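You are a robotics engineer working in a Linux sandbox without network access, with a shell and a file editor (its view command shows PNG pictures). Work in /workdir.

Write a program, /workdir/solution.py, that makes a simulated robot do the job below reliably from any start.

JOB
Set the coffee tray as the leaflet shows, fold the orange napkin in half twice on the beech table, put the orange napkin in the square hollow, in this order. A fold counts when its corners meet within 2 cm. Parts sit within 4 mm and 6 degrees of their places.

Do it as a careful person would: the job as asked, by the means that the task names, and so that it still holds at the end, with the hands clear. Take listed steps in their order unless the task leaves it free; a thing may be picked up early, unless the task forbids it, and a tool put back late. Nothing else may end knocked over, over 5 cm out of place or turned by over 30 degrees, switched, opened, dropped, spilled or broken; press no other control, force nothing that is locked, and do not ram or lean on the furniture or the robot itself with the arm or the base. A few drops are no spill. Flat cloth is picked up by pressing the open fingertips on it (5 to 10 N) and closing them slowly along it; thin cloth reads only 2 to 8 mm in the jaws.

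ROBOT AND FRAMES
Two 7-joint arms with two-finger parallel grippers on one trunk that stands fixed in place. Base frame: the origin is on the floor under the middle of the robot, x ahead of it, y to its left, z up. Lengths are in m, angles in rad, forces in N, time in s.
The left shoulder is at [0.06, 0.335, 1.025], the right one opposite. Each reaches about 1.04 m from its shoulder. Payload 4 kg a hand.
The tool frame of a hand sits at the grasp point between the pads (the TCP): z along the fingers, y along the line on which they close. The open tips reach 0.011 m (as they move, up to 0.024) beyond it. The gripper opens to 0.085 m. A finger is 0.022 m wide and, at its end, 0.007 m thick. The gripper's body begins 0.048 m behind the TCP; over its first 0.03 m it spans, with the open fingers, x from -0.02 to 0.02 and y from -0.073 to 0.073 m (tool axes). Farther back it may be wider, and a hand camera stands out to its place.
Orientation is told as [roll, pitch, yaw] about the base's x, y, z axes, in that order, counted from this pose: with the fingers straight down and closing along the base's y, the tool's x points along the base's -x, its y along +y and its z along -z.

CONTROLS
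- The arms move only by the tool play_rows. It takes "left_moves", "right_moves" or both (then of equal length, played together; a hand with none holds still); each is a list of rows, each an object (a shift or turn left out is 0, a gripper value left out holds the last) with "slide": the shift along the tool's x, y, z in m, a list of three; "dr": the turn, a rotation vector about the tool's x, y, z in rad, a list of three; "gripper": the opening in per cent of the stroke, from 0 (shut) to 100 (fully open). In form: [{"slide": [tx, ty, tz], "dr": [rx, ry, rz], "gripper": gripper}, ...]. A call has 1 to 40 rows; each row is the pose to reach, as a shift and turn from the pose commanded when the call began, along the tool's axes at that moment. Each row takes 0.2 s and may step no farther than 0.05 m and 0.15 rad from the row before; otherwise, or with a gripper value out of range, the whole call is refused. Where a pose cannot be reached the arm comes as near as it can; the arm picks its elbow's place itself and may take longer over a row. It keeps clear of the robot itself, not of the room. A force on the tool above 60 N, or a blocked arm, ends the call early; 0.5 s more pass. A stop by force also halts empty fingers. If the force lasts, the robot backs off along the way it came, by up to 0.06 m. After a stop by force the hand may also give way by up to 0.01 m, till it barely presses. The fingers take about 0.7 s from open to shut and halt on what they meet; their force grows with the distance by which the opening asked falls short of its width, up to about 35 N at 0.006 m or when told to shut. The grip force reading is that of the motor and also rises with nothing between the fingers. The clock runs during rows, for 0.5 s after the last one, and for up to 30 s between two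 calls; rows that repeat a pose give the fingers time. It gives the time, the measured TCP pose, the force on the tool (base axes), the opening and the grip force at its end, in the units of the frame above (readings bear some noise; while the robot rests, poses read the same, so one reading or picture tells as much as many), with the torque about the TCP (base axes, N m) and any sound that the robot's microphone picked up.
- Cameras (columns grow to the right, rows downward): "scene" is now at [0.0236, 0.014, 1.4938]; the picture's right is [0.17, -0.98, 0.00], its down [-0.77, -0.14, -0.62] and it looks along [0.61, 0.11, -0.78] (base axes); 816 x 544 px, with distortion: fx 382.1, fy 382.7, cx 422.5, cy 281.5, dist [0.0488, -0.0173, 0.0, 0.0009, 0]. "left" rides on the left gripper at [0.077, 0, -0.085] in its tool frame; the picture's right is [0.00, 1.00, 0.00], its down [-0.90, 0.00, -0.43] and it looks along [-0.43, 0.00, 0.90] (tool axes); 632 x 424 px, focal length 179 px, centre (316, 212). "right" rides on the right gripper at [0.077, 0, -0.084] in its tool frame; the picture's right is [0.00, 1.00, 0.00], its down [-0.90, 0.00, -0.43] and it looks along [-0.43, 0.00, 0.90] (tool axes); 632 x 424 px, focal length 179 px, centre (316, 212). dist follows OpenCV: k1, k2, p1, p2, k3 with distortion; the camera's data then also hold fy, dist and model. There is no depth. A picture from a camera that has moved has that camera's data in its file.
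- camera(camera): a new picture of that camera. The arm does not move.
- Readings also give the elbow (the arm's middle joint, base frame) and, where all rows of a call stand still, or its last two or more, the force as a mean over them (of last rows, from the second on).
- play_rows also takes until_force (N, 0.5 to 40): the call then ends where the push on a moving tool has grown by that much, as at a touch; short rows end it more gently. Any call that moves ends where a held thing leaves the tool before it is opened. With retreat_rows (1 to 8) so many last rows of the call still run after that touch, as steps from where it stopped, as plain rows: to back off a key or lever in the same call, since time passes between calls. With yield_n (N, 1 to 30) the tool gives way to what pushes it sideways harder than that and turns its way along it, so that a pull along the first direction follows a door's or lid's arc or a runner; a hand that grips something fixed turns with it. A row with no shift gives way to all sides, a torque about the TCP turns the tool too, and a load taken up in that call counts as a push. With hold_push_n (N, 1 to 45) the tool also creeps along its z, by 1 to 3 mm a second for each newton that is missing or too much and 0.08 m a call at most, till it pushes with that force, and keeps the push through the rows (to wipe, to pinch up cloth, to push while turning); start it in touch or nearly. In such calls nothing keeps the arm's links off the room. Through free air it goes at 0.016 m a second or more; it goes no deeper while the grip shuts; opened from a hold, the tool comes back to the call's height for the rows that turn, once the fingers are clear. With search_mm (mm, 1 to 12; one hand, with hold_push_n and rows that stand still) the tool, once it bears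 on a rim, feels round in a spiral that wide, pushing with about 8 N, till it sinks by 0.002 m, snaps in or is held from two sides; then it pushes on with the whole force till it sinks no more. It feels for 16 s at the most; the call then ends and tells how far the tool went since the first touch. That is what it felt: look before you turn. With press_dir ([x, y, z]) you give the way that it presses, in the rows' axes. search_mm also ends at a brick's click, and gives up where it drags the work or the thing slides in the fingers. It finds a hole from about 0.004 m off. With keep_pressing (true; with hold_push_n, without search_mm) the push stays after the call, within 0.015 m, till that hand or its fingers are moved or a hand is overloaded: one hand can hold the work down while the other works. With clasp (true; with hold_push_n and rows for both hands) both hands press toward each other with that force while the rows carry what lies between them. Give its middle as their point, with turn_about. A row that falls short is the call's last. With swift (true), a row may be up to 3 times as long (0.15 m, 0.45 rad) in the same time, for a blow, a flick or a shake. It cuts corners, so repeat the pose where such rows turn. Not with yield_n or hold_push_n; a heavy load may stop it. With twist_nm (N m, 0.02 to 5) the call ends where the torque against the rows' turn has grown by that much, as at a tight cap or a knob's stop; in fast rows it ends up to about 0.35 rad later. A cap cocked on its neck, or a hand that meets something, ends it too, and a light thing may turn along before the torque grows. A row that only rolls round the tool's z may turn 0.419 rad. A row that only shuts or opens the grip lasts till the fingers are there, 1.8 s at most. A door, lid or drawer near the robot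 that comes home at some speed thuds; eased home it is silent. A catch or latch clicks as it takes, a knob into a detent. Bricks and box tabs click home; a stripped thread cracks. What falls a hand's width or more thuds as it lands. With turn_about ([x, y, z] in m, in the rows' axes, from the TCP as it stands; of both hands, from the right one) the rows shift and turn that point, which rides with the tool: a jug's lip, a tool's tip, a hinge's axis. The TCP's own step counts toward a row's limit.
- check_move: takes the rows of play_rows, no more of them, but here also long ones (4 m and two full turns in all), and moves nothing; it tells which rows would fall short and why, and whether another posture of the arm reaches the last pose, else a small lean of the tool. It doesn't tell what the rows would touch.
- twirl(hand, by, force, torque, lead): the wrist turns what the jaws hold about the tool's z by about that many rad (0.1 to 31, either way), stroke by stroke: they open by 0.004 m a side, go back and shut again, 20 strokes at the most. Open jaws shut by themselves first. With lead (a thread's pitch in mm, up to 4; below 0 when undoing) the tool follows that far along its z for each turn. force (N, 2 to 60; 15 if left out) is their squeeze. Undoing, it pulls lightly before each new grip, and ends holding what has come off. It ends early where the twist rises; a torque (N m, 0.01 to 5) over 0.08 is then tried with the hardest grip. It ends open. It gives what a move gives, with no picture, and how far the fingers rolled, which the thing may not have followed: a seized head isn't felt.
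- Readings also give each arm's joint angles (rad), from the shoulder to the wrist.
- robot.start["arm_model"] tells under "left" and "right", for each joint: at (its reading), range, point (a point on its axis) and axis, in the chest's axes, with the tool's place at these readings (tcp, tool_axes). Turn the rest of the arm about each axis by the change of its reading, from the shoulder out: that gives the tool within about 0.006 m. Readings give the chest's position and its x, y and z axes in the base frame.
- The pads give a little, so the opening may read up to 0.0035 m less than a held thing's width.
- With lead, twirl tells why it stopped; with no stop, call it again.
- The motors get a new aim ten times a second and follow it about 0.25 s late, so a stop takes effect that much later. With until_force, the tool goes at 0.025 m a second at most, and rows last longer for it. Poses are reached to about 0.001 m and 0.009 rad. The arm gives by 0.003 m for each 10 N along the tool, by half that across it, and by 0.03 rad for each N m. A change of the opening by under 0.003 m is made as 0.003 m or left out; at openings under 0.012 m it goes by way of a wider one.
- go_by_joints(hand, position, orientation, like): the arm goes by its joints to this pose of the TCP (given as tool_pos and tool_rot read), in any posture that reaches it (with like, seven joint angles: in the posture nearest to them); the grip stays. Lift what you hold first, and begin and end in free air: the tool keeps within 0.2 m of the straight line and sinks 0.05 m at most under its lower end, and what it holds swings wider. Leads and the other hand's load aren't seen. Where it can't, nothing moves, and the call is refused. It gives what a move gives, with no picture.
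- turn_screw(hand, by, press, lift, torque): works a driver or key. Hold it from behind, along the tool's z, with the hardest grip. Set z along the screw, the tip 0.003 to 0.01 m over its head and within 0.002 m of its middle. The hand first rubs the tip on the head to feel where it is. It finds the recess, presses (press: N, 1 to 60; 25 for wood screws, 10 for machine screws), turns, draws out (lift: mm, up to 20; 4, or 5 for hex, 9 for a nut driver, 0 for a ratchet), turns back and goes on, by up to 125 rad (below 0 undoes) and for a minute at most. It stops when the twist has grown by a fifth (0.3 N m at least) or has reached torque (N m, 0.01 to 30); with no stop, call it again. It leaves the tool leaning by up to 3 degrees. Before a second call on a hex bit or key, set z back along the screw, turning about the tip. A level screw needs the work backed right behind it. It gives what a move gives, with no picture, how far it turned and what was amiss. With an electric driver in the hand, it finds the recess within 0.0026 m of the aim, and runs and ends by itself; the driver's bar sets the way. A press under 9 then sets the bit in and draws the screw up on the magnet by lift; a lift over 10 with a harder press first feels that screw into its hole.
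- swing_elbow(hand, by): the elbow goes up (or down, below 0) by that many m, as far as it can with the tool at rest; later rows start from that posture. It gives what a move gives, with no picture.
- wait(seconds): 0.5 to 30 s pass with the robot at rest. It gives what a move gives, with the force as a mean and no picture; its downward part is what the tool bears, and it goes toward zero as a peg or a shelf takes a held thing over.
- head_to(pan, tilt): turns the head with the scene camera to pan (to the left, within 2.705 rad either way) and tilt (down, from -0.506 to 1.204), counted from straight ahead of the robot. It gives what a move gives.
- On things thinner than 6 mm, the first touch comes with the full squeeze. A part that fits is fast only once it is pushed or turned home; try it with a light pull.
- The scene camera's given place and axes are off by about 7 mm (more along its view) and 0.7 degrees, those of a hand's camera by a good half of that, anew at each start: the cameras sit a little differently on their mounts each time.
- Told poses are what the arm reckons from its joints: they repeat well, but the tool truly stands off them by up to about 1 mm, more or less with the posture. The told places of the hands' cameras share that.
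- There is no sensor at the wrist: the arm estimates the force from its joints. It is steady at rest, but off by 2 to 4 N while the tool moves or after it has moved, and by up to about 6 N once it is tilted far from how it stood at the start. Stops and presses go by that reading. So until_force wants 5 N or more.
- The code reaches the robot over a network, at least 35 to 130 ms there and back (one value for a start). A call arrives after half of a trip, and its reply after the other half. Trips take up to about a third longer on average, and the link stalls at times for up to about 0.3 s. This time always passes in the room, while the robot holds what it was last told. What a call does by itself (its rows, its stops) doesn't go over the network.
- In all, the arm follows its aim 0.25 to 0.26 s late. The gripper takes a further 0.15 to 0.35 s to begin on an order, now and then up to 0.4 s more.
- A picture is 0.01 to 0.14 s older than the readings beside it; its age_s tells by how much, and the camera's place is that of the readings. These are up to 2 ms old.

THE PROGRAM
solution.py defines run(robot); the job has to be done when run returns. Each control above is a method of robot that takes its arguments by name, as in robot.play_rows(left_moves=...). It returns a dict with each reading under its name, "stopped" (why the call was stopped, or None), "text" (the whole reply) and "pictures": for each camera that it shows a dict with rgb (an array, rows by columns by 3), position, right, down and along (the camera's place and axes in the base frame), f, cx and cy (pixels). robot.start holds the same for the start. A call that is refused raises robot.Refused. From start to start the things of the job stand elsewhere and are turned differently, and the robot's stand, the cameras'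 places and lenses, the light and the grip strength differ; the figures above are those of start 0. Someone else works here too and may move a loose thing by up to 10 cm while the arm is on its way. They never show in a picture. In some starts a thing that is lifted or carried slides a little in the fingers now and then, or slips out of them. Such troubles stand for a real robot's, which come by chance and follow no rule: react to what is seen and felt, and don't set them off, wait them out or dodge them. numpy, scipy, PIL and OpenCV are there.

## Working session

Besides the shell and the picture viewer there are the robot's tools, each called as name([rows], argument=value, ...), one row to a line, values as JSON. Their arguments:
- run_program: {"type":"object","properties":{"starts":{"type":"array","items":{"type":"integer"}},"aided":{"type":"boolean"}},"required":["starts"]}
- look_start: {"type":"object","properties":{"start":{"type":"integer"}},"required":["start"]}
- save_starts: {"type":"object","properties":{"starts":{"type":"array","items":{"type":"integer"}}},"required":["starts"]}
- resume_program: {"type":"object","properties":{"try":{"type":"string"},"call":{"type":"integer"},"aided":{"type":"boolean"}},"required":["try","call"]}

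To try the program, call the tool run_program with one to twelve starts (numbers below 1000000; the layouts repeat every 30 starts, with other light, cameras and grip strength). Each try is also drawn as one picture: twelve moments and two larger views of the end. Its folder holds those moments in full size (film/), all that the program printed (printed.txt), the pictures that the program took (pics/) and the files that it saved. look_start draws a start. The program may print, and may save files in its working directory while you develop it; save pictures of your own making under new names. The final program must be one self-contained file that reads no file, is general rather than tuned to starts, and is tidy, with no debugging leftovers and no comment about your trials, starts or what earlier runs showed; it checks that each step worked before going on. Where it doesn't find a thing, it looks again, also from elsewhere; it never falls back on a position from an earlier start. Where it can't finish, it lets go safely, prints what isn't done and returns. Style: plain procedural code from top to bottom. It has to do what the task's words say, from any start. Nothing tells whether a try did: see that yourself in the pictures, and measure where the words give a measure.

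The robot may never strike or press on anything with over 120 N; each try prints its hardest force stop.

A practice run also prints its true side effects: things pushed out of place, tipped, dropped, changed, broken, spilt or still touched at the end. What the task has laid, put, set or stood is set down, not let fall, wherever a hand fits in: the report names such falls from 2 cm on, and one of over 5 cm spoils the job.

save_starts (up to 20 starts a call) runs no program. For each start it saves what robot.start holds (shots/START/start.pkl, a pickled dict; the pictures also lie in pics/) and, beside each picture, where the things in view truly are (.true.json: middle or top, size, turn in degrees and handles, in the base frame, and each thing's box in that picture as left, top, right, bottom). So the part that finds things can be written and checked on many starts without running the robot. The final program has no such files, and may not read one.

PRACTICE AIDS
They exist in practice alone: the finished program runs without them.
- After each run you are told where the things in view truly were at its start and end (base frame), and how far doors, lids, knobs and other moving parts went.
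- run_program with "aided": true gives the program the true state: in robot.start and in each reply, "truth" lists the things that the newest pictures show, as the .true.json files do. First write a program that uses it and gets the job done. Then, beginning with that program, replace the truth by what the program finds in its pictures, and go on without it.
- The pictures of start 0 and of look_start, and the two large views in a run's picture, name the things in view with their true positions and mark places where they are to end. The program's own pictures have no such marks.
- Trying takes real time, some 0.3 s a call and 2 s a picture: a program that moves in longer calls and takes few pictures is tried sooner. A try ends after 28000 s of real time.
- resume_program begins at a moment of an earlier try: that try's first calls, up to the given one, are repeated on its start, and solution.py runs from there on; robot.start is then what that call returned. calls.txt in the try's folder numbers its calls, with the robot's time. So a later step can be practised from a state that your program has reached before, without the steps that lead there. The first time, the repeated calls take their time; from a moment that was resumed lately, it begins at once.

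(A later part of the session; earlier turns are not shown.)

```bash
cd /workdir; cat src/a_core.py; cat src/w_run.py; cat mk.sh
```

```text
"""Set the coffee tray, fold the napkin in half twice and put it in the square hollow.

Once the table is found, all places are given in its frame: x runs from its front
edge to the back, y to the left and z up from its top.
"""
import contextlib
import itertools

import cv2
import numpy as np
from scipy.ndimage import map_coordinates, maximum_filter
from scipy.optimize import least_squares
from scipy.spatial import cKDTree
from scipy.spatial.transform import Rotation

HANDS = ("left", "right")
OTHER = {"left": "right", "right": "left"}
SIDE = {"left": 1.0, "right": -1.0}
UP = np.array([0.0, 0.0, 1.0])
STROKE = 0.085
WRIST_TO_TCP = 0.3095
WRIST_REACH = 0.72
CAMERA_IN_TOOL = np.array([0.077, 0.0, -0.085])

# What is known in this run: the robot, its last readings, the frame, the cameras' mounts, the things.
world = {}


# ---------------------------------------------------------------- geometry

def unit(vector):
    return vector / np.maximum(np.linalg.norm(vector, axis=-1, keepdims=True), 1e-9)


def turn(vector):
    return Rotation.from_rotvec(vector).as_matrix()


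def wrap(angle):
    return (angle + np.pi) % (2 * np.pi) - np.pi


def direction(angle):
    return np.array([np.cos(angle), np.sin(angle), 0.0])


def at_height(point, z):
    return np.array([point[0], point[1], z])


def grid(*ranges):
    return np.stack(np.meshgrid(*ranges, indexing="ij"), -1)


def tool_axes(heading, tilt, lean=None):
    """Tool axes with the camera toward heading and the fingers tilted toward lean (or heading)."""
    lean = heading if lean is None else lean
    return turn(tilt * direction(lean - np.pi / 2)) @ turn(heading * UP) @ np.diag([1.0, -1.0, -1.0])


def tip_length(opening):
    """How far the fingertips reach beyond the TCP; they swing forward as they close."""
    return 0.0243 - 0.057 + np.sqrt(0.057 ** 2 - (opening / 2 - 0.006) ** 2)


def gripper_boxes(opening):
    """The gripper as boxes (low corner, high corner) in the tool frame."""
    half, tip = opening / 2, tip_length(opening)
    boxes = [((-0.011, half, tip - 0.009), (0.011, half + 0.0075, tip)),
             ((-0.011, half, tip - 0.038), (0.011, half + 0.012, tip - 0.009)),
             ((-0.016, half, tip - 0.055), (0.016, half + 0.031, tip - 0.038))]
    for a, b in ((0.0, 0.33), (0.33, 0.67), (0.67, 1.0)):
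        inner = min(half + (0.008 - half) * t for t in (a, b))
        outer = max(half + 0.033 + (0.036 - half) * t for t in (a, b))
        boxes.append(((-0.02, inner, tip - 0.055 - 0.04 * b), (0.02, outer, tip - 0.055 - 0.04 * a)))
    boxes += [((low[0], -high[1], low[2]), (high[0], -low[1], high[2])) for low, high in boxes]
    boxes += [((-0.015, -0.025, -0.095), (0.015, 0.025, -0.046)),
              ((-0.02, -0.07, -0.098), (0.02, 0.07, -0.07)),
              ((-0.04, -0.04, -0.26), (0.04, 0.04, -0.093)),
              ((-0.057, -0.019, -0.12), (-0.03, 0.019, -0.077)),
              ((0.06, -0.018, -0.12), (0.101, 0.018, -0.079)),
              ((0.03, -0.048, -0.165), (0.085, 0.048, -0.133))]
    return np.array(boxes)


# ---------------------------------------------------------------- moving

def to_frame(point):
    return world["axes"].T @ (np.asarray(point, float) - world["origin"])


def shoulder(hand):
    return to_frame([0.06, 0.335 * SIDE[hand], 1.025])


def bearing(hand, point):
    offset = point - shoulder(hand)
    return np.arctan2(offset[1], offset[0])


def pose(hand):
    now = world["now"]
    axes = Rotation.from_euler("xyz", now[hand + "_tool_rot"]).as_matrix() @ np.diag([-1.0, 1.0, -1.0])
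    return to_frame(now[hand + "_tool_pos"]), world["axes"].T @ axes


def width(hand):
    return world["now"][hand + "_width"]


def reaches(hand, position, axes):
    return 0.29 < np.linalg.norm(position - WRIST_TO_TCP * axes[:, 2] - shoulder(hand)) < WRIST_REACH


def within_reach(hand, position, axes):
    """The axes, leaned away from the shoulder or toward it by as little as brings the position in reach."""
    hinge = direction(bearing(hand, position) - np.pi / 2)
    leaned = (turn(angle * hinge) @ axes for angle in sorted(np.arange(-30, 31) * 0.03, key=abs))
    return next((choice for choice in leaned if reaches(hand, position, choice)), axes)


def winding(hand):
    """About how far the wrist has turned the camera to the left from the far side of the hand."""
    return -SIDE[hand] * sum(world["now"][hand + "_joint angles"][4::2])


def pose_numbers(hand, position, axes, wound=0.0):
    """A pose as position, lean and spin; the spin is counted the way that the wrist can turn."""
    side = np.cross(-UP, axes[:, 2])
    lean = unit(side) * np.arctan2(np.linalg.norm(side), -axes[2, 2])
    level = turn(-lean) @ axes[:, 0]
    middle = bearing(hand, position) + wound
    return np.r_[position, lean, middle + wrap(np.arctan2(level[1], level[0]) - middle)]


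def numbers_pose(numbers):
    return numbers[:3], turn(numbers[3:6]) @ tool_axes(numbers[6], 0.0)


def play(rows, **options):
    moves = {hand + "_moves": rows[hand] for hand in rows}
    world["now"] = world["robot"].play_rows(**moves, **options)
    return world["now"]["stopped"]


def hindered():
    """The hands that couldn't follow their last rows to the end."""
    text = world["now"]["text"]
    return [hand for hand in HANDS if f"{hand} hand out of reach" in text or f"({hand} hand)" in text]


def move(paths, speed=0.22, opening=None, **options):
    """Lead hands together through their lists of (position, axes). Tells why it stopped, if it did."""
    poses = {hand: [pose(hand)] for hand in paths}
    last = {hand: pose_numbers(hand, *pose(hand), winding(hand)) for hand in paths}
    for goals in zip(*paths.values()):
        ends = {hand: pose_numbers(hand, *goal) for hand, goal in zip(paths, goals)}
        legs = [ends[hand] - last[hand] for hand in paths]
        count = max(max(np.linalg.norm(leg[:3]) / (0.2 * speed), (np.linalg.norm(leg[3:6]) + abs(leg[6])) / 0.14)
                    for leg in legs)
        for hand in paths:
            poses[hand] += [numbers_pose(step) for step in np.linspace(last[hand], ends[hand], int(count) + 2)[1:]]
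        last = ends
    jaws = {} if opening is None else {"gripper": min(100.0, 100 * opening / STROKE)}
    for first in range(0, len(poses[hand]) - 1, 40):
        rows = {}
        for hand in paths:
            start, frame = poses[hand][first]
            rows[hand] = [{"slide": (frame.T @ (p - start)).tolist(),
                           "dr": Rotation.from_matrix(frame.T @ axes).as_rotvec().tolist(), **jaws}
                          for p, axes in poses[hand][first + 1:first + 41]]
        if play(rows, **options) or hindered():
            break
    return world["now"]["stopped"]


def shift(hands, offset, **options):
    return move({hand: [(pose(hand)[0] + offset, pose(hand)[1])] for hand in hands}, **options)


def grip(hands, openings, **options):
    rows = [{"gripper": float(np.clip(100 * opening / STROKE, 0, 100))} for opening in openings]
    return play({hand: rows for hand in hands}, **options)


def view_pose(hand, target, distance, heading=None, tilt=0.1):
    """A pose in reach from which the hand's camera sees the target clear of the fingers."""
    lean = bearing(hand, target)
    for change in sorted(np.arange(-12, 24) * 0.05, key=abs):
        axes = tool_axes(lean if heading is None else heading, tilt + change, lean)
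        position = target - axes @ (CAMERA_IN_TOOL + distance * np.array([-0.15, 0.0, 0.99]))
        if reaches(hand, position, axes):
            break
    return position, axes


# ---------------------------------------------------------------- pictures

def make_view(camera, picture):
    """A picture with its camera's data as told, in the present frame."""
    u, _, vt = np.linalg.svd(np.column_stack([picture[key] for key in ("right", "down", "along")]))
    view = {"camera": camera, "rgb": picture["rgb"],
            "position": to_frame(picture["position"]), "axes": world["axes"].T @ u @ vt,
            "focal": np.array([picture["f"], picture.get("fy", picture["f"])]),
            "centre": np.array([picture["cx"], picture["cy"]]) - 0.5, "dist": picture.get("dist")}
    if camera in HANDS:
        view["tool"], view["opening"] = pose(camera), width(camera)
    return view


def remounted(view, mount):
    return {**view, "position": view["position"] + view["axes"] @ mount[:3], "axes": view["axes"] @ turn(mount[3:])}


def project(view, points):
    local = (points - view["position"]) @ view["axes"]
    flat = local[..., :2] / np.maximum(local[..., 2:], 0.004)
    if view["dist"] is not None:
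        k1, k2, p1, p2, k3 = view["dist"]
        x, y = flat[..., 0], flat[..., 1]
        r2 = np.minimum(x * x + y * y, 2.5)
        radial = 1 + r2 * (k1 + r2 * (k2 + r2 * k3))
        flat = np.stack([x * radial + 2 * p1 * x * y + p2 * (r2 + 2 * x * x),
                         y * radial + 2 * p2 * x * y + p1 * (r2 + 2 * y * y)], -1)
    return flat * view["focal"] + view["centre"]


def sample(image, pixels):
    """Values of an image at (column, row) places; zero outside it."""
    if image.ndim == 3:
        return np.stack([sample(image[..., i], pixels) for i in range(image.shape[2])], -1)
    return map_coordinates(image, [pixels[..., 1], pixels[..., 0]], np.float32, order=1)


def prepared(view):
    """Add the tints, the colour gradients and the mask of what the hand itself doesn't hide."""
    free = np.ones(view["rgb"].shape[:2], np.uint8)
    if "tool" in view:
        position, axes = view["tool"]
        for box in gripper_boxes(view["opening"])[:-4]:
            pixels = project(view, position + grid(*box.T).reshape(-1, 3) @ axes.T)
            cv2.fillConvexPoly(free, cv2.convexHull(pixels.round().astype(np.int32)), 0)
    smooth = cv2.GaussianBlur(view["rgb"].astype(np.float32), (0, 0), 0.8).transpose(2, 0, 1)
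    red, green, blue = np.log(smooth + 8)
    tint = np.dstack([red - green, green - blue, np.maximum(np.maximum(red, green), blue)])
    red, green, blue = smooth
    colour = np.dstack([(red + green + blue) / 3, 2 * (red - green), 1.5 * (green - blue)])
    level = cv2.GaussianBlur(colour[..., 0], (0, 0), 8)[..., None] + 40
    dx, dy = (cv2.Sobel(colour, -1, *order, scale=0.125) / level for order in ((1, 0), (0, 1)))
    return {**view, "tint": tint, "dx": dx, "dy": dy, "free": cv2.erode(free, np.ones((3, 3), np.uint8))}


def snapshot(camera):
    world["now"] = world["robot"].wait(seconds=0.5)
    return make_view(camera, world["robot"].camera(camera=camera)["pictures"][camera])


def look(camera):
    return prepared(remounted(snapshot(camera), world["mount"][camera]))


def image_normals(view, points, tangents):
    pixels = project(view, points)
    along = unit(project(view, points + 0.0005 * tangents) - pixels)
    return pixels, along[..., ::-1] * [1, -1]


def edge_strength(view, pixels, normals):
    """How much more the colour changes across than along the outline at these places."""
    dx, dy = sample(view["dx"], pixels), sample(view["dy"], pixels)
    across = np.linalg.norm(dx * normals[..., :1] + dy * normals[..., 1:], axis=-1)
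    along = np.linalg.norm(dy * normals[..., :1] - dx * normals[..., 1:], axis=-1)
    return np.maximum(across - 1.5 * along, 0) * (sample(view["free"], pixels) > 0.99)


def outline_score(view, points, tangents):
    """From 0 to 1: how well outlines (the last axis but one runs along each) lie on edges."""
    pixels, normals = image_normals(view, points, tangents)
    strength = edge_strength(view, pixels, normals)
    seen = np.maximum(sample(view["free"], pixels).sum(-1), 0.4 * points.shape[-2])
    return (strength / (strength + 0.03)).sum(-1) / seen


def nearest_edges(view, points, tangents, span):
    """For each outline point: the nearby edge's pixel, its normal, and whether there is one."""
    pixels, normals = image_normals(view, points, tangents)
    steps = np.arange(-span, span + 0.1, 0.25)
    strength = edge_strength(view, pixels[:, None] + steps[:, None] * normals[:, None], normals[:, None])
    strength = cv2.GaussianBlur(strength, (7, 1), 1.5, borderType=cv2.BORDER_REPLICATE)
    peaks = strength * (strength >= maximum_filter(strength, (1, 3)))
    peaks[:, [0, -1]] = 0
    best = (peaks / (peaks + 0.05) * np.exp(-0.5 * (steps / span) ** 2)).argmax(1)
    return pixels + steps[best, None] * normals, normals, peaks[np.arange(len(best)), best] > 0.012


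def fit_outline(views, outline, place, freedom, spans=(3, 2, 1.5)):
    """Settle a body's outline on the edges of the views.

    outline(eye) gives points and tangents in the body's frame, place is (position, axes), and each
    row of freedom is a way (shift, turn) in which it may move, as large as is to be expected.
    Returns the place and the share of the visible outline that lies on edges.
    """
    def moved(amounts):
        step = amounts @ freedom
        return place[0] + step[:3], turn(step[3:]) @ place[1]

    def misses(amounts):
        position, axes = moved(amounts)
        gaps = [((project(view, position + points @ axes.T) - edges) * normals).sum(1)
                for view, points, edges, normals in matches]
        return np.concatenate(gaps + [0.5 * amounts])

    amounts = np.zeros(len(freedom))
    for span in spans:
        position, axes = moved(amounts)
        matches, seen = [], 0
        for view in views:
            points, tangents = outline(axes.T @ (view["position"] - position))
            edges, normals, found = nearest_edges(view, position + points @ axes.T, tangents @ axes.T, span)
            matches.append((view, points[found], edges[found], normals[found]))
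            seen += max(sample(view["free"], project(view, position + points @ axes.T)).sum(), 0.3 * len(points))
        amounts = least_squares(misses, amounts, loss="cauchy", f_scale=span / 3).x
    return moved(amounts), (np.abs(misses(amounts)[:-len(amounts)]) < 1.0).sum() / seen


# ---------------------------------------------------------------- the hand cameras' mounts

def matched_rays(views):
    """Features seen in two of the views: the views' numbers and both rays in camera axes."""
    sift = cv2.SIFT_create(2500, contrastThreshold=0.015, enable_precise_upscale=True)
    features = []
    for view in views:
        keys, marks = sift.detectAndCompute(cv2.cvtColor(view["rgb"], cv2.COLOR_RGB2GRAY), prepared(view)["free"])
        flat = (np.array([key.pt for key in keys]) - view["centre"]) / view["focal"]
        features.append((np.c_[flat, np.ones(len(flat))], np.sqrt(marks / marks.sum(1, keepdims=True))))
    pairs = []
    for i, j in itertools.combinations(range(len(views)), 2):
        for best, second in cv2.BFMatcher().knnMatch(features[i][1], features[j][1], k=2):
            if best.distance < 0.8 * second.distance:
                pairs.append((i, j, features[i][0][best.queryIdx], features[j][0][best.trainIdx]))
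    return [np.array(column) for column in zip(*pairs)]


def pad_edges(view):
    """The two edges of each open pad that stand out against the room, with the way off the pad."""
    position, axes = view["tool"]
    tip, edges = tip_length(view["opening"]), []
    for y in np.array([-1, 1]) * (view["opening"] / 2 + 0.0003):
        edges += [((x, y, tip), (1, 0, 0), (0, 0, 1)) for x in np.linspace(-0.008, 0.009, 14)]
        edges += [((-0.011, y, tip - z), (0, 0, 1), (-1, 0, 0)) for z in np.linspace(0.004, 0.032, 14)]
    points, tangents, outward = np.array(edges, float).transpose(1, 0, 2) @ axes.T
    return position + points, tangents, outward


def find_mount(views):
    """How a camera truly sits on its hand, from features of the room and from its own fingers."""
    first, second, rays_a, rays_b = matched_rays(views)
    places, frames = (np.array([view[key] for view in views]) for key in ("position", "axes"))
    blend = {**views[-1], "rgb": np.mean([view["rgb"] for view in views], 0)}
    points, tangents, outward = pad_edges(blend)

    def ray_gaps(mount):
        axes, eyes = frames @ turn(mount[3:]), places + frames @ mount[:3]
        a, b = np.einsum("nij,nj->ni", axes[first], rays_a), np.einsum("nij,nj->ni", axes[second], rays_b)
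        plane_a, plane_b = np.cross(eyes[second] - eyes[first], a), np.cross(eyes[second] - eyes[first], b)
        slopes = np.c_[np.einsum("nji,nj->ni", axes[second], plane_a)[:, :2],
                       np.einsum("nji,nj->ni", axes[first], plane_b)[:, :2]]
        return blend["focal"][0] * (plane_a * b).sum(1) / np.maximum(np.linalg.norm(slopes, axis=1), 1e-9)

    def all_gaps(mount):
        pads = ((project(remounted(blend, mount), points) - edges) * normals).sum(1)[found]
        return np.r_[ray_gaps(mount)[good], np.tile(pads, 4)]

    mount = np.zeros(6)
    for limit in (10, 3):
        good = np.abs(ray_gaps(mount)) < limit
        mount = least_squares(lambda m: np.r_[ray_gaps(m)[good], m / 0.01], mount,
                              loss="cauchy", f_scale=limit / 3, x_scale=0.01).x
    near, far = np.arange(-0.003, 0.0031, 0.0005), np.arange(-0.012, 0.0121, 0.0005)
    offsets = grid(near, near, far).reshape(-1, 1, 3) @ blend["tool"][1].T
    grey, view = np.log(blend["rgb"].mean(2) + 20), remounted(blend, mount)
    outside, inside = (sample(grey, project(view, points + offsets + step * outward)) for step in (0.0015, -0.0015))
    mount[:3] -= blend["axes"].T @ offsets[np.minimum(outside - inside, 0.6).sum(1).argmax(), 0]
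    blend = {**prepared(blend), "free": np.ones(grey.shape)}
    for limit in (3, 1.5):
        good = np.abs(ray_gaps(mount)) < limit
        edges, normals, found = nearest_edges(remounted(blend, mount), points, tangents, limit)
        mount = least_squares(all_gaps, mount, loss="cauchy", f_scale=limit / 3, x_scale=0.01).x
    return mount, good.sum() > 80 and found.mean() > 0.7


def run(robot):
    world.clear()
    world.update(robot=robot, now=robot.start, axes=LEVEL, origin=TABLE_HEIGHT * UP, set={}, heap=np.zeros((0, 3)))
    survey()
    for name in SECTIONS:
        if not set_part(name):
            print("Not done:", name)
            return
#!/bin/bash
# mk.sh [extra files]: practice build;  mk.sh final: the plain program
cd /workdir
if [ "$1" = final ]; then cat src/[a-w]_*.py | grep -v 'world\["score"\]' > solution.py; else cat src/[a-w]_*.py "$@" src/z_dev.py > solution.py; fi
python3 -c "import ast;ast.parse(open('solution.py').read())" && wc -l solution.py
```

```bash
cd /workdir; cat src/c_parts.py
```

```text
# ---------------------------------------------------------------- getting about

TRAVEL_HEIGHT = 0.145
# The hands keep to the front half of the table, clear of the leaflet.
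WORK_DEPTH = 0.38
REST_JOINTS = [-0.35, 0.3, 0.0, 1.7, 0.0, 1.0, 0.4]


def rest_pose(hand):
    return at_height(shoulder(hand) + 0.46 * direction(0.35 * SIDE[hand]), 0.26), tool_axes(0.0, 0.2)


def route(hand, position, axes):
    """The way to a pose over all that stands on the table."""
    here, turned = pose(hand)
    above = at_height(here, max(here[2], TRAVEL_HEIGHT))
    return [(above, within_reach(hand, above, turned)),
            (at_height(position, max(position[2], TRAVEL_HEIGHT)), axes), (position, axes)]


def make_room(hand, point):
    """Send the other hand to its rest if it is near where this one is to work."""
    other = OTHER[hand]
    here = pose(other)[0]
    if (here[1] - point[1]) * SIDE[other] < 0.36 and np.linalg.norm(here - rest_pose(other)[0]) > 0.02:
        move({other: route(other, *rest_pose(other))})


def take_posture(hand, position, axes, joints):
    """Go to a pose by the joints, in the posture nearest to the given one, if the arm can."""
    angles = Rotation.from_matrix(world["axes"] @ axes @ np.diag([-1.0, 1.0, -1.0])).as_euler("xyz")
    with contextlib.suppress(world["robot"].Refused):
        world["now"] = world["robot"].go_by_joints(
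            hand=hand, position=(world["origin"] + world["axes"] @ position).tolist(),
            orientation=angles.tolist(), like=joints)


def rest_both():
    """Bring both hands to their rest, and unwind an arm that gets there in a twisted posture."""
    move({hand: route(hand, *rest_pose(hand)) for hand in HANDS}, opening=STROKE)
    for hand in HANDS:
        if np.abs(np.subtract(world["now"][hand + "_joint angles"], REST_JOINTS)).max() > 1.2:
            take_posture(hand, *rest_pose(hand), REST_JOINTS)


def travel(hand, position, axes):
    make_room(hand, position)
    if np.linalg.norm(pose(hand)[0] - position) > 0.002 or np.abs(pose(hand)[1] - axes).max() > 0.02:
        rise, *rest = route(hand, position, axes)
        if rise[0][2] > pose(hand)[0][2] + 0.01:
            move({hand: [rise]})
        move({hand: rest}, opening=STROKE)


def nearer_hand(point):
    return min(HANDS, key=lambda hand: np.linalg.norm(point - shoulder(hand)))


def look_at(point, distance=0.3, hand=None):
    hand = hand or nearer_hand(point)
    travel(hand, *view_pose(hand, point, distance))
    return look(hand)


def survey():
    """Find the table, learn how the hand cameras sit, and find the trays, the napkin and the parts."""
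    robot = world["robot"]
    pan, tilt = robot.start["head pan, tilt"]
    for offset in (0.0, 0.6, -0.6, 1.2, -1.2):
        world["now"] = robot.head_to(pan=pan + offset, tilt=tilt)
        if find_table(prepared(snapshot("scene"))):
            break
    else:
        return False
    shots = {hand: [] for hand in HANDS}
    targets = {hand: np.array([0.18, 0.26 * SIDE[hand], 0.0]) for hand in HANDS}
    sense = {hand: np.sign(winding(hand)) for hand in HANDS}
    for distance in (0.3, 0.35):
        for heading, tilt in ((2.7, 0.1), (1.9, 0.45), (1.1, 0.0), (0.2, 0.2), (-0.6, 0.45)):
            move({hand: [view_pose(hand, target, distance, bearing(hand, target) + sense[hand] * heading, tilt)]
                  for hand, target in targets.items()}, opening=STROKE)
            for hand in HANDS:
                shots[hand].append(snapshot(hand))
        mounts = {hand: find_mount(shots[hand]) for hand in HANDS}
        if all(sure for _, sure in mounts.values()):
            break
    world["mount"] = {hand: mounts[hand][0] for hand in HANDS}
    views = {hand: [prepared(remounted(shot, world["mount"][hand])) for shot in shots[hand][-4:]] for hand in HANDS}
    world["table tint"] = {hand: table_tint(views[hand]) for hand in HANDS}
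    settle_table(views["left"] + views["right"])
    return take_stock(views["left"][1:] + views["right"][1:])


def take_stock(views):
    """Find the trays, the napkin and the loose parts; look again, also from elsewhere, for what is missing."""
    for x, y in ((0.2, 0.25), (0.12, 0.2), (0.3, 0.36), (None, None)):
        if views and find_tray(views, "tray") and find_tray(views, "blue tray"):
            find_heap(views)
            for name in [name for name in SECTIONS if name not in world["set"]]:
                place, score = find_part(views, name)
                if score > 0.33:
                    world[name] = place
            return True
        if x is not None:
            views = [look_at(np.array([x, y * SIDE[hand], 0.0])) for hand in HANDS]
    return False


def peek_position(target, axes, height):
    """Where the TCP is at this height when its camera sees the target past what the fingers hold."""
    start = target - 0.066 * axes[:, 0]
    return start + (height - start[2]) / axes[2, 2] * axes[:, 2]


def two_looks(hand, target, axes):
    """Two close views of a place, from side by side."""
    views = []
    for side in (-0.045, 0.045):
        position = peek_position(target, axes, TRAVEL_HEIGHT) + side * axes[:, 1]
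        travel(hand, position, within_reach(hand, position, axes))
        views.append(look(hand))
    return views


def search_for(name, near):
    """Look for a part near a place, then all over the table, and see from close by how it lies."""
    world.pop(name, None)
    places = grid([0.12, 0.33], [-0.4, -0.15, 0.1, 0.35], [0.0]).reshape(-1, 3)
    for point in [at_height(near, 0.0)] + sorted(places, key=lambda place: np.linalg.norm(place - near)):
        views = [look_at(point, 0.27)]
        place, score = find_fallen(views, name, [seat(name), *likely_spots(views, name, 3)])
        if score > 0.3:
            middle = placed(place, part_middle(name))
            hand = nearer_hand(middle)
            views = two_looks(hand, middle, view_pose(hand, middle, 0.22)[1])
            place, score = find_fallen(views, name, [seat(name), at_height(middle, ground_height(middle))])
            if score > 0.33:
                world[name] = place
                return True
    return False


# ---------------------------------------------------------------- setting the tray

# Where an upright part is held: height on its axis, how far the fingertips go past that, and its width there.
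HOLDS = {"holder": (0.029, 0.013, 0.057), "cup": (0.038, 0.007, 0.047), "dome": (0.032, 0.006, 0.014),
         "tumbler": (0.062, 0.018, 0.05), "dish": (0.026, 0.011, 0.059), "sweet": (0.014, 0.005, 0.038),
         "lid": (0.027, 0.008, 0.016)}
JAW_ROOM = 0.015


def hold_of(name):
    if world[name][1][2, 2] > 0.8:
        return HOLDS[name]
    return 1.2 * part_middle(name)[2], 0.006, 2 * SECTIONS[name][:, 0].max()


def obstacles(*but):
    """Points on the tops of the table, the trays, the heaped napkin and the parts."""
    ground = table_grid(0.008, 0.0).reshape(-1, 3)
    ground[:, 2] = ground_height(ground)
    rim = placed(world["blue tray"], rectangle(BLUE_TRAY_SIZE - 0.004)[0] + 0.014 * UP)
    parts = [placed(world[name], SURFACES[name]) for name in SECTIONS if name in world and name not in but]
    return np.vstack([ground, rim, world["heap"], *parts])


def around(point, cloud):
    return cloud[np.linalg.norm(cloud - point, axis=1) < 0.25]


def clearance(position, axes, opening, cloud, enough=0.01):
    """The least gap between the gripper and the points, up to what is enough."""
    local = (cloud - position) @ axes
    boxes = gripper_boxes(opening)
    local = local[((local > boxes.min((0, 1)) - enough) & (local < boxes.max((0, 1)) + enough)).all(1), None]
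    return np.maximum(boxes[:, 0] - local, local - boxes[:, 1]).max(-1).min(initial=enough)


def merit_of(hand, position, axes, opening, cloud):
    """How good a pose is to work in: in reach, clear of things, little twisted and leaning away from the shoulder."""
    ahead = direction(bearing(hand, position))
    twist = pose_numbers(hand, position, axes)[6] - bearing(hand, position)
    if abs(twist) > 2.7 or not all(reaches(hand, at_height(position, z), axes) for z in (position[2], TRAVEL_HEIGHT)):
        return -np.inf
    gap, lean = clearance(position, axes, opening, cloud), at_height(axes[:, 2], 0.0)
    awry = np.linalg.norm(lean) * (np.linalg.norm(lean) - lean @ ahead)
    return 400 * min(gap, 0.004) + 100 * gap - 0.1 * twist ** 2 - 3 * awry


def grasp(name, place, axes):
    """The TCP's position for holding the part at this place, and the part's place in the tool frame."""
    height, depth, span = hold_of(name)
    position = placed(place, height * UP) - (tip_length(span) - depth) * axes[:, 2]
    return position, ((place[0] - position) @ axes, axes.T @ place[1])


def put_position(name, held, spot, axes):
    """The TCP's position at which the held part touches down on the spot."""
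    return resting(name, spot, axes @ held[1])[0] - axes @ held[0]


def plan_carry(hand, name, goal):
    """How the hand best takes a level part to the goal: (hand, goal, axes to pick, axes to put), and its merit."""
    cloud = obstacles(name, SEATS[name][0])
    spots = world[name][0], goal + 0.016 * UP * (name == "sweet")
    clouds, plans = [around(spot, cloud) for spot in spots], []
    for tilt in np.arange(0.0, 0.75, 0.07):
        ends = []
        for spot, near in zip(spots, clouds):
            choices = [tool_axes(bearing(hand, spot) + twist, tilt) for twist in np.arange(-1.6, 2.1, 0.1)]
            ends.append(best_of((axes, merit_of(hand, grasp(name, (spot, LEVEL), axes)[0], axes,
                                                HOLDS[name][2] + JAW_ROOM, near)) for axes in choices))
        plans.append(((hand, goal, ends[0][0], ends[1][0]), ends[0][1] + ends[1][1] - 0.5 * tilt - 4 * tilt ** 2))
    return best_of(plans)


def plan_righting(hand, name, goal):
    """Like plan_carry, for a tilted or fallen part that is to be set down as nearly upright as can be."""
    cloud, opening, axis = obstacles(name), hold_of(name)[2] + JAW_ROOM, world[name][1][:, 2]
    near, picks = around(world[name][0], cloud) - 0.002 * UP, []
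    for offset, tilt, side in itertools.product(np.arange(-0.8, 0.9, 0.4), np.arange(0.05, 1.1, 0.125), (-1, 1)):
        along = tool_axes(bearing(hand, world[name][0]) + offset, tilt)[:, 2]
        across = side * unit(np.cross(along, axis))
        axes = np.column_stack([np.cross(across, along), across, along])
        merit = merit_of(hand, grasp(name, world[name], axes)[0], axes, opening, near)
        picks.append((axes, merit - 2 * np.arccos(-along @ axis) - tilt ** 2 + 0.3 * side))
    pick_axes, pick_merit = best_of(picks)
    held = grasp(name, world[name], pick_axes)[1]
    needed = np.arctan2(held[1][0, 2], -held[1][2, 2])
    near, puts = around(goal, cloud) - 0.004 * UP, []
    for most, heading in itertools.product((0.65, 0.8, 0.95, 1.1), np.arange(0, 2 * np.pi, 0.2)):
        axes = tool_axes(heading, np.clip(needed, -most, most))
        merit = merit_of(hand, put_position(name, held, goal, axes), axes, opening, near)
        puts.append((axes, merit - 3 * max(abs(needed) - most, 0.0)))
    put_axes, put_merit = best_of(puts)
    return (hand, goal, pick_axes, put_axes), pick_merit + put_merit


def relay_spot(name):
    """A free and flat place, off the table's edge, that both hands reach well."""
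    spots = grid(np.arange(0.1, 0.3, 0.015), np.arange(-0.4, 0.4, 0.015), [0.0]).reshape(-1, 3)
    spots[:, 2] = ground_height(spots)
    cloud, merits = obstacles(name), []
    for spot in spots:
        gaps = np.linalg.norm((cloud - spot)[:, :2], axis=1) - np.clip(cloud[:, 2], 0.01, 0.03)
        room = gaps[np.abs(cloud[:, 2] - spot[2]) > 0.002].min()
        strain = np.clip([np.linalg.norm(spot - shoulder(hand)) for hand in HANDS], 0.76, 0.9).sum()
        merits.append(10 * min(room, 0.04) - strain - 0.2 * np.linalg.norm(spot - [0.2, -0.1, 0.0]))
    return spots[np.argmax(merits)]


def holds(hand):
    return abs(width(hand) - world["grip view"]["opening"]) < 0.004


def has_slid(name, view):
    """Whether the held part's edges have left the places that they had in the picture when it was gripped."""
    before = world["grip view"]
    place = placed(before["tool"], world["held"][0]), before["tool"][1] @ world["held"][1]
    points, tangents = part_outline(name, (before["position"] - place[0]) @ place[1])
    outline = placed(place, points), tangents @ place[1].T
    edges, normals, clear = nearest_edges(before, *outline, 3)
    now, _, found = nearest_edges({**view, "position": before["position"], "axes": before["axes"]}, *outline, 3)
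    clear &= edge_strength(before, edges, normals) > 0.03
    world["score"] = (clear & found & (np.linalg.norm(now - edges, axis=1) < 1.1)).sum() / clear.sum()
    return (clear & found & (np.linalg.norm(now - edges, axis=1) < 1.1)).sum() < 0.5 * clear.sum()


def pick(hand, name, axes):
    """Look at the part from close by and grip it, unless it has been moved. Tells whether it is held."""
    top = at_height(placed(world[name], part_middle(name)), placed(world[name], SURFACES[name])[:, 2].max())
    upright = axes if axes[2, 2] < -0.85 else tool_axes(pose_numbers(hand, top, axes)[6], 0.5, bearing(hand, top))
    position = peek_position(top, upright, max(top[2] + 0.06, 0.115))
    travel(hand, position, within_reach(hand, position, upright))
    place, score = find_part([look(hand)], name)
    if score < 0.3 or np.linalg.norm(place[0] - world[name][0]) > 0.008:
        return False
    world[name] = place
    span = hold_of(name)[2]
    position = grasp(name, place, axes)[0]
    move({hand: [(at_height(position, pose(hand)[0][2]), axes), (at_height(position, top[2] + 0.035), axes)]},
         opening=span + JAW_ROOM)
    move({hand: [(position, axes)]}, speed=0.05, until_force=10)
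    if np.linalg.norm(pose(hand)[0] - position) < 0.007:
        grip([hand], np.linspace(span + JAW_ROOM, span - 0.01, 4))
    if abs(width(hand) - span + 0.001) > 0.005:
        let_go(hand, span + JAW_ROOM)
        return False
    world["grip view"] = look(hand)
    position, axes = pose(hand)
    world["held"] = (place[0] - position) @ axes * [1, 0, 1], axes.T @ place[1]
    return True


def let_go(hand, opening):
    grip([hand], np.linspace(width(hand), opening, 4)[1:])
    shift([hand], max(TRAVEL_HEIGHT - pose(hand)[0][2], 0.04) * UP, speed=0.12)


def low_way(hand, start, goal, cloud, room):
    """The shares and places of a short way that goes round what is tall and keeps off the table's edge."""
    shares = np.linspace(0, 1, int(np.linalg.norm(goal - start) / 0.02) + 3)[:, None]
    bulge = np.sqrt(shares * (1 - shares)) * np.cross(UP, goal - start)
    tall = cKDTree(np.vstack([cloud[cloud[:, 2] > 0.02], shoulder(hand)])[:, :2])
    ways = []
    for first, last in itertools.product(np.arange(-8, 9) / 4, repeat=2):
        way = start + shares * (goal - start) + (first + shares * (last - first)) * bulge
        toll = 1 + 12 * (tall.query(way[:, :2])[0] < room) + 30 * ((way[:, 0] < 0.075) | (way[:, 0] > WORK_DEPTH))
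        toll += 15 * (np.linalg.norm(way - shoulder(hand), axis=1) > 0.86)
        ways.append((way, -np.linalg.norm(np.diff(way, axis=0), axis=1) @ (toll[1:] + toll[:-1])))
    return zip(shares, best_of(ways)[0])


def carry(hand, name, goal, axes):
    """Bring the TCP over the goal, with the held part no higher than need be. Tells whether it is still held."""
    height, depth, span = HOLDS[name]
    margin = SECTIONS[name][:, 1].max() - height + depth
    cloud, radius = obstacles(name), SECTIONS[name][:, 0].max()
    first, last = pose_numbers(hand, *pose(hand), winding(hand)), pose_numbers(hand, goal, axes)
    way = []
    for share, position in low_way(hand, first[:3], goal, cloud, radius + 0.02):
        turned = within_reach(hand, position, numbers_pose(first + share * (last - first))[1])
        body = position + placed(world["held"], SURFACES[name]) @ turned.T
        near = around(position, cloud)
        ground = near[cKDTree(body[:, :2]).query(near[:, :2])[0] < 0.007, 2].max(initial=0.0)
        position[2] += ground + np.clip(margin, 0.012, 0.023) - body[:, 2].min()
        while clearance(position, turned, span, near) < 0.006:
            position[2] += 0.004
        way.append((position, turned))
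    heights = maximum_filter([position[2] for position, _ in way], 3)
    heights[[0, -1]] = np.maximum(heights[[0, -1]], [first[2], goal[2]])
    way = [(at_height(position, z), turned) for (position, turned), z in zip(way, heights)]
    return not move({hand: way[:1] + way}, speed=0.2) and holds(hand)


def see_tray(views):
    """Measure the coffee tray anew; what has been set on it goes along."""
    place, share = fit_outline(views, tray_outline, world["tray"], SLIDE_AND_SPIN, (5, 3, 2, 1.5))
    if share < 0.4:
        turned = [(world["tray"][0], turn(angle * UP) @ world["tray"][1]) for angle in np.arange(-0.15, 0.16, 0.03)]
        place, _ = best_of(best_shift(views[0], lambda eye: [column[::4] for column in tray_outline(eye)],
                                      place, 0.1, 0.0025) for place in turned)
        place, share = fit_outline(views, tray_outline, place, SLIDE_AND_SPIN, (5, 3, 2, 1.5))
    world["score"] = share
    if share > 0.35:
        world["tray"] = place
        for name, foot in world["set"].items():
            world[name] = placed(place, foot), LEVEL
    return share > 0.35


def see_seat(view, name):
    base = SEATS[name][0]
    if not see_tray([view]):
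        return False
    if base != "tray":
        rim = SECTIONS[base][:, 1].max() - 0.012
        world[base], _ = fit_outline([view], lambda eye: part_outline(base, eye, rim), world[base], SLIDE, (2, 1.5))
    return True


def lower(hand, position, axes, sink):
    """Lower the hand to a position, slowly over the last stretch. Tells how far short of it something stopped it."""
    over = at_height(position, pose(hand)[0][2]), axes
    move({hand: [over, over]}, speed=0.1)
    if over[0][2] < position[2] + sink + 0.008 or not move({hand: [(position + (sink + 0.005) * UP, axes)]},
                                                           speed=0.05, until_force=8):
        move({hand: [(position, axes)]}, speed=0.01, until_force=7)
    return pose(hand)[0][2] - position[2]


def put_in_seat(hand, name, axes):
    """Look at the seat past the held part and lower the part into it, trying beside it if it meets a rim."""
    sink = SEATS[name][2]
    height = put_position(name, world["held"], seat(name), axes)[2] + sink + 0.015
    if not carry(hand, name, peek_position(seat(name) + sink * UP, axes, height), axes):
        return False
    view = look(hand)
    if not see_seat(view, name) or has_slid(name, view):
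        return False
    # The fingers don't fit into the dish, so the sweet is let go when they are just over its rim.
    fingertips = HOLDS[name][0] - HOLDS[name][1] - 0.01 * abs(axes[2, 0])
    spare = max(sink - fingertips, 0.0) * (name == "sweet")
    position = put_position(name, world["held"], seat(name) + spare * UP, axes)
    if carry(hand, name, position, axes):
        for offset in np.vstack([np.zeros(3), 0.0022 * ring(6)[[0, 3, 1, 4, 2, 5]]]):
            if lower(hand, position + offset, axes, sink - spare) < 0.0035:
                return holds(hand)
            shift([hand], 0.006 * UP)
            if not holds(hand) or has_slid(name, look(hand)):
                break
    return False


def see_seated(hand, name, axes):
    """See from two sides how the part has come to sit."""
    views = two_looks(hand, seat(name) + 0.03 * UP, axes)
    see_tray(views)
    freedom, hidden = (SLIDE, -1.0) if name == "sweet" else (ANY_WAY, SEATS[name][2])
    world[name], score = settle_part(views, name, (seat(name), LEVEL), freedom, hidden)
    world["score"] = world[name][0] - seat(name), world[name][1][:2, 2], score
    if score < 0.25:
        del world[name]


def is_home(name):
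    """Whether the part was last seen level in its seat; from then on it is known by its place on the tray."""
    offset = placed(world[name], 2 * part_middle(name)) - 2 * part_middle(name) - seat(name)
    if np.hypot(*offset[:2]) < 0.005 and abs(offset[2]) < 0.0045 and world[name][1][2, 2] > np.cos(0.1):
        world[name] = seat(name) + at_height(offset, 0.0) / 2, LEVEL
        world["set"][name] = (world[name][0] - world["tray"][0]) @ world["tray"][1]
    return name in world["set"]


def plan_move(name):
    """Straight to the seat if one hand can do that, else to a free spot between the hands."""
    foot, axes = world[name]
    if axes[2, 2] < 0.997:
        spot = relay_spot(name)
        return best_of(plan_righting(hand, name, spot) for hand in HANDS)
    plan, merit = plan_carry(nearer_hand(seat(name)), name, seat(name))
    if merit > 3.5 or np.linalg.norm(foot - shoulder(plan[0])) < 0.8:
        if np.ptp(ground_height(foot + SECTIONS[name][1, 0] * ring(16))) == 0:
            return plan, merit
    return plan_carry(nearer_hand(foot), name, relay_spot(name))


def set_part(name):
    """Bring a part to its seat; find it again and stand it up if it gets away. Tells whether it sits there."""
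    near = world["blue tray"][0]
    for _ in range(14):
        if name not in world and not search_for(name, near):
            return False
        if is_home(name):
            return True
        (hand, goal, pick_axes, put_axes), merit = plan_move(name)
        if merit == -np.inf:
            return False
        make_room(hand, goal)
        (near, lay), opening = world[name], hold_of(name)[2] + JAW_ROOM
        if not pick(hand, name, pick_axes):
            del world[name]
            continue
        if np.array_equal(goal, seat(name)):
            if put_in_seat(hand, name, put_axes):
                let_go(hand, opening)
                see_seated(hand, name, put_axes)
                near = seat(name)
                continue
            goal = relay_spot(name)
        position = put_position(name, world["held"], goal - 0.001 * UP, put_axes)
        if holds(hand) and carry(hand, name, position, put_axes):
            lower(hand, position, put_axes, 0.002)
        world[name], near = (goal, LEVEL), pose(hand)[0]
        if not holds(hand) or lay[2, 2] < 0.9:
            del world[name]
        let_go(hand, opening)
    return False
```

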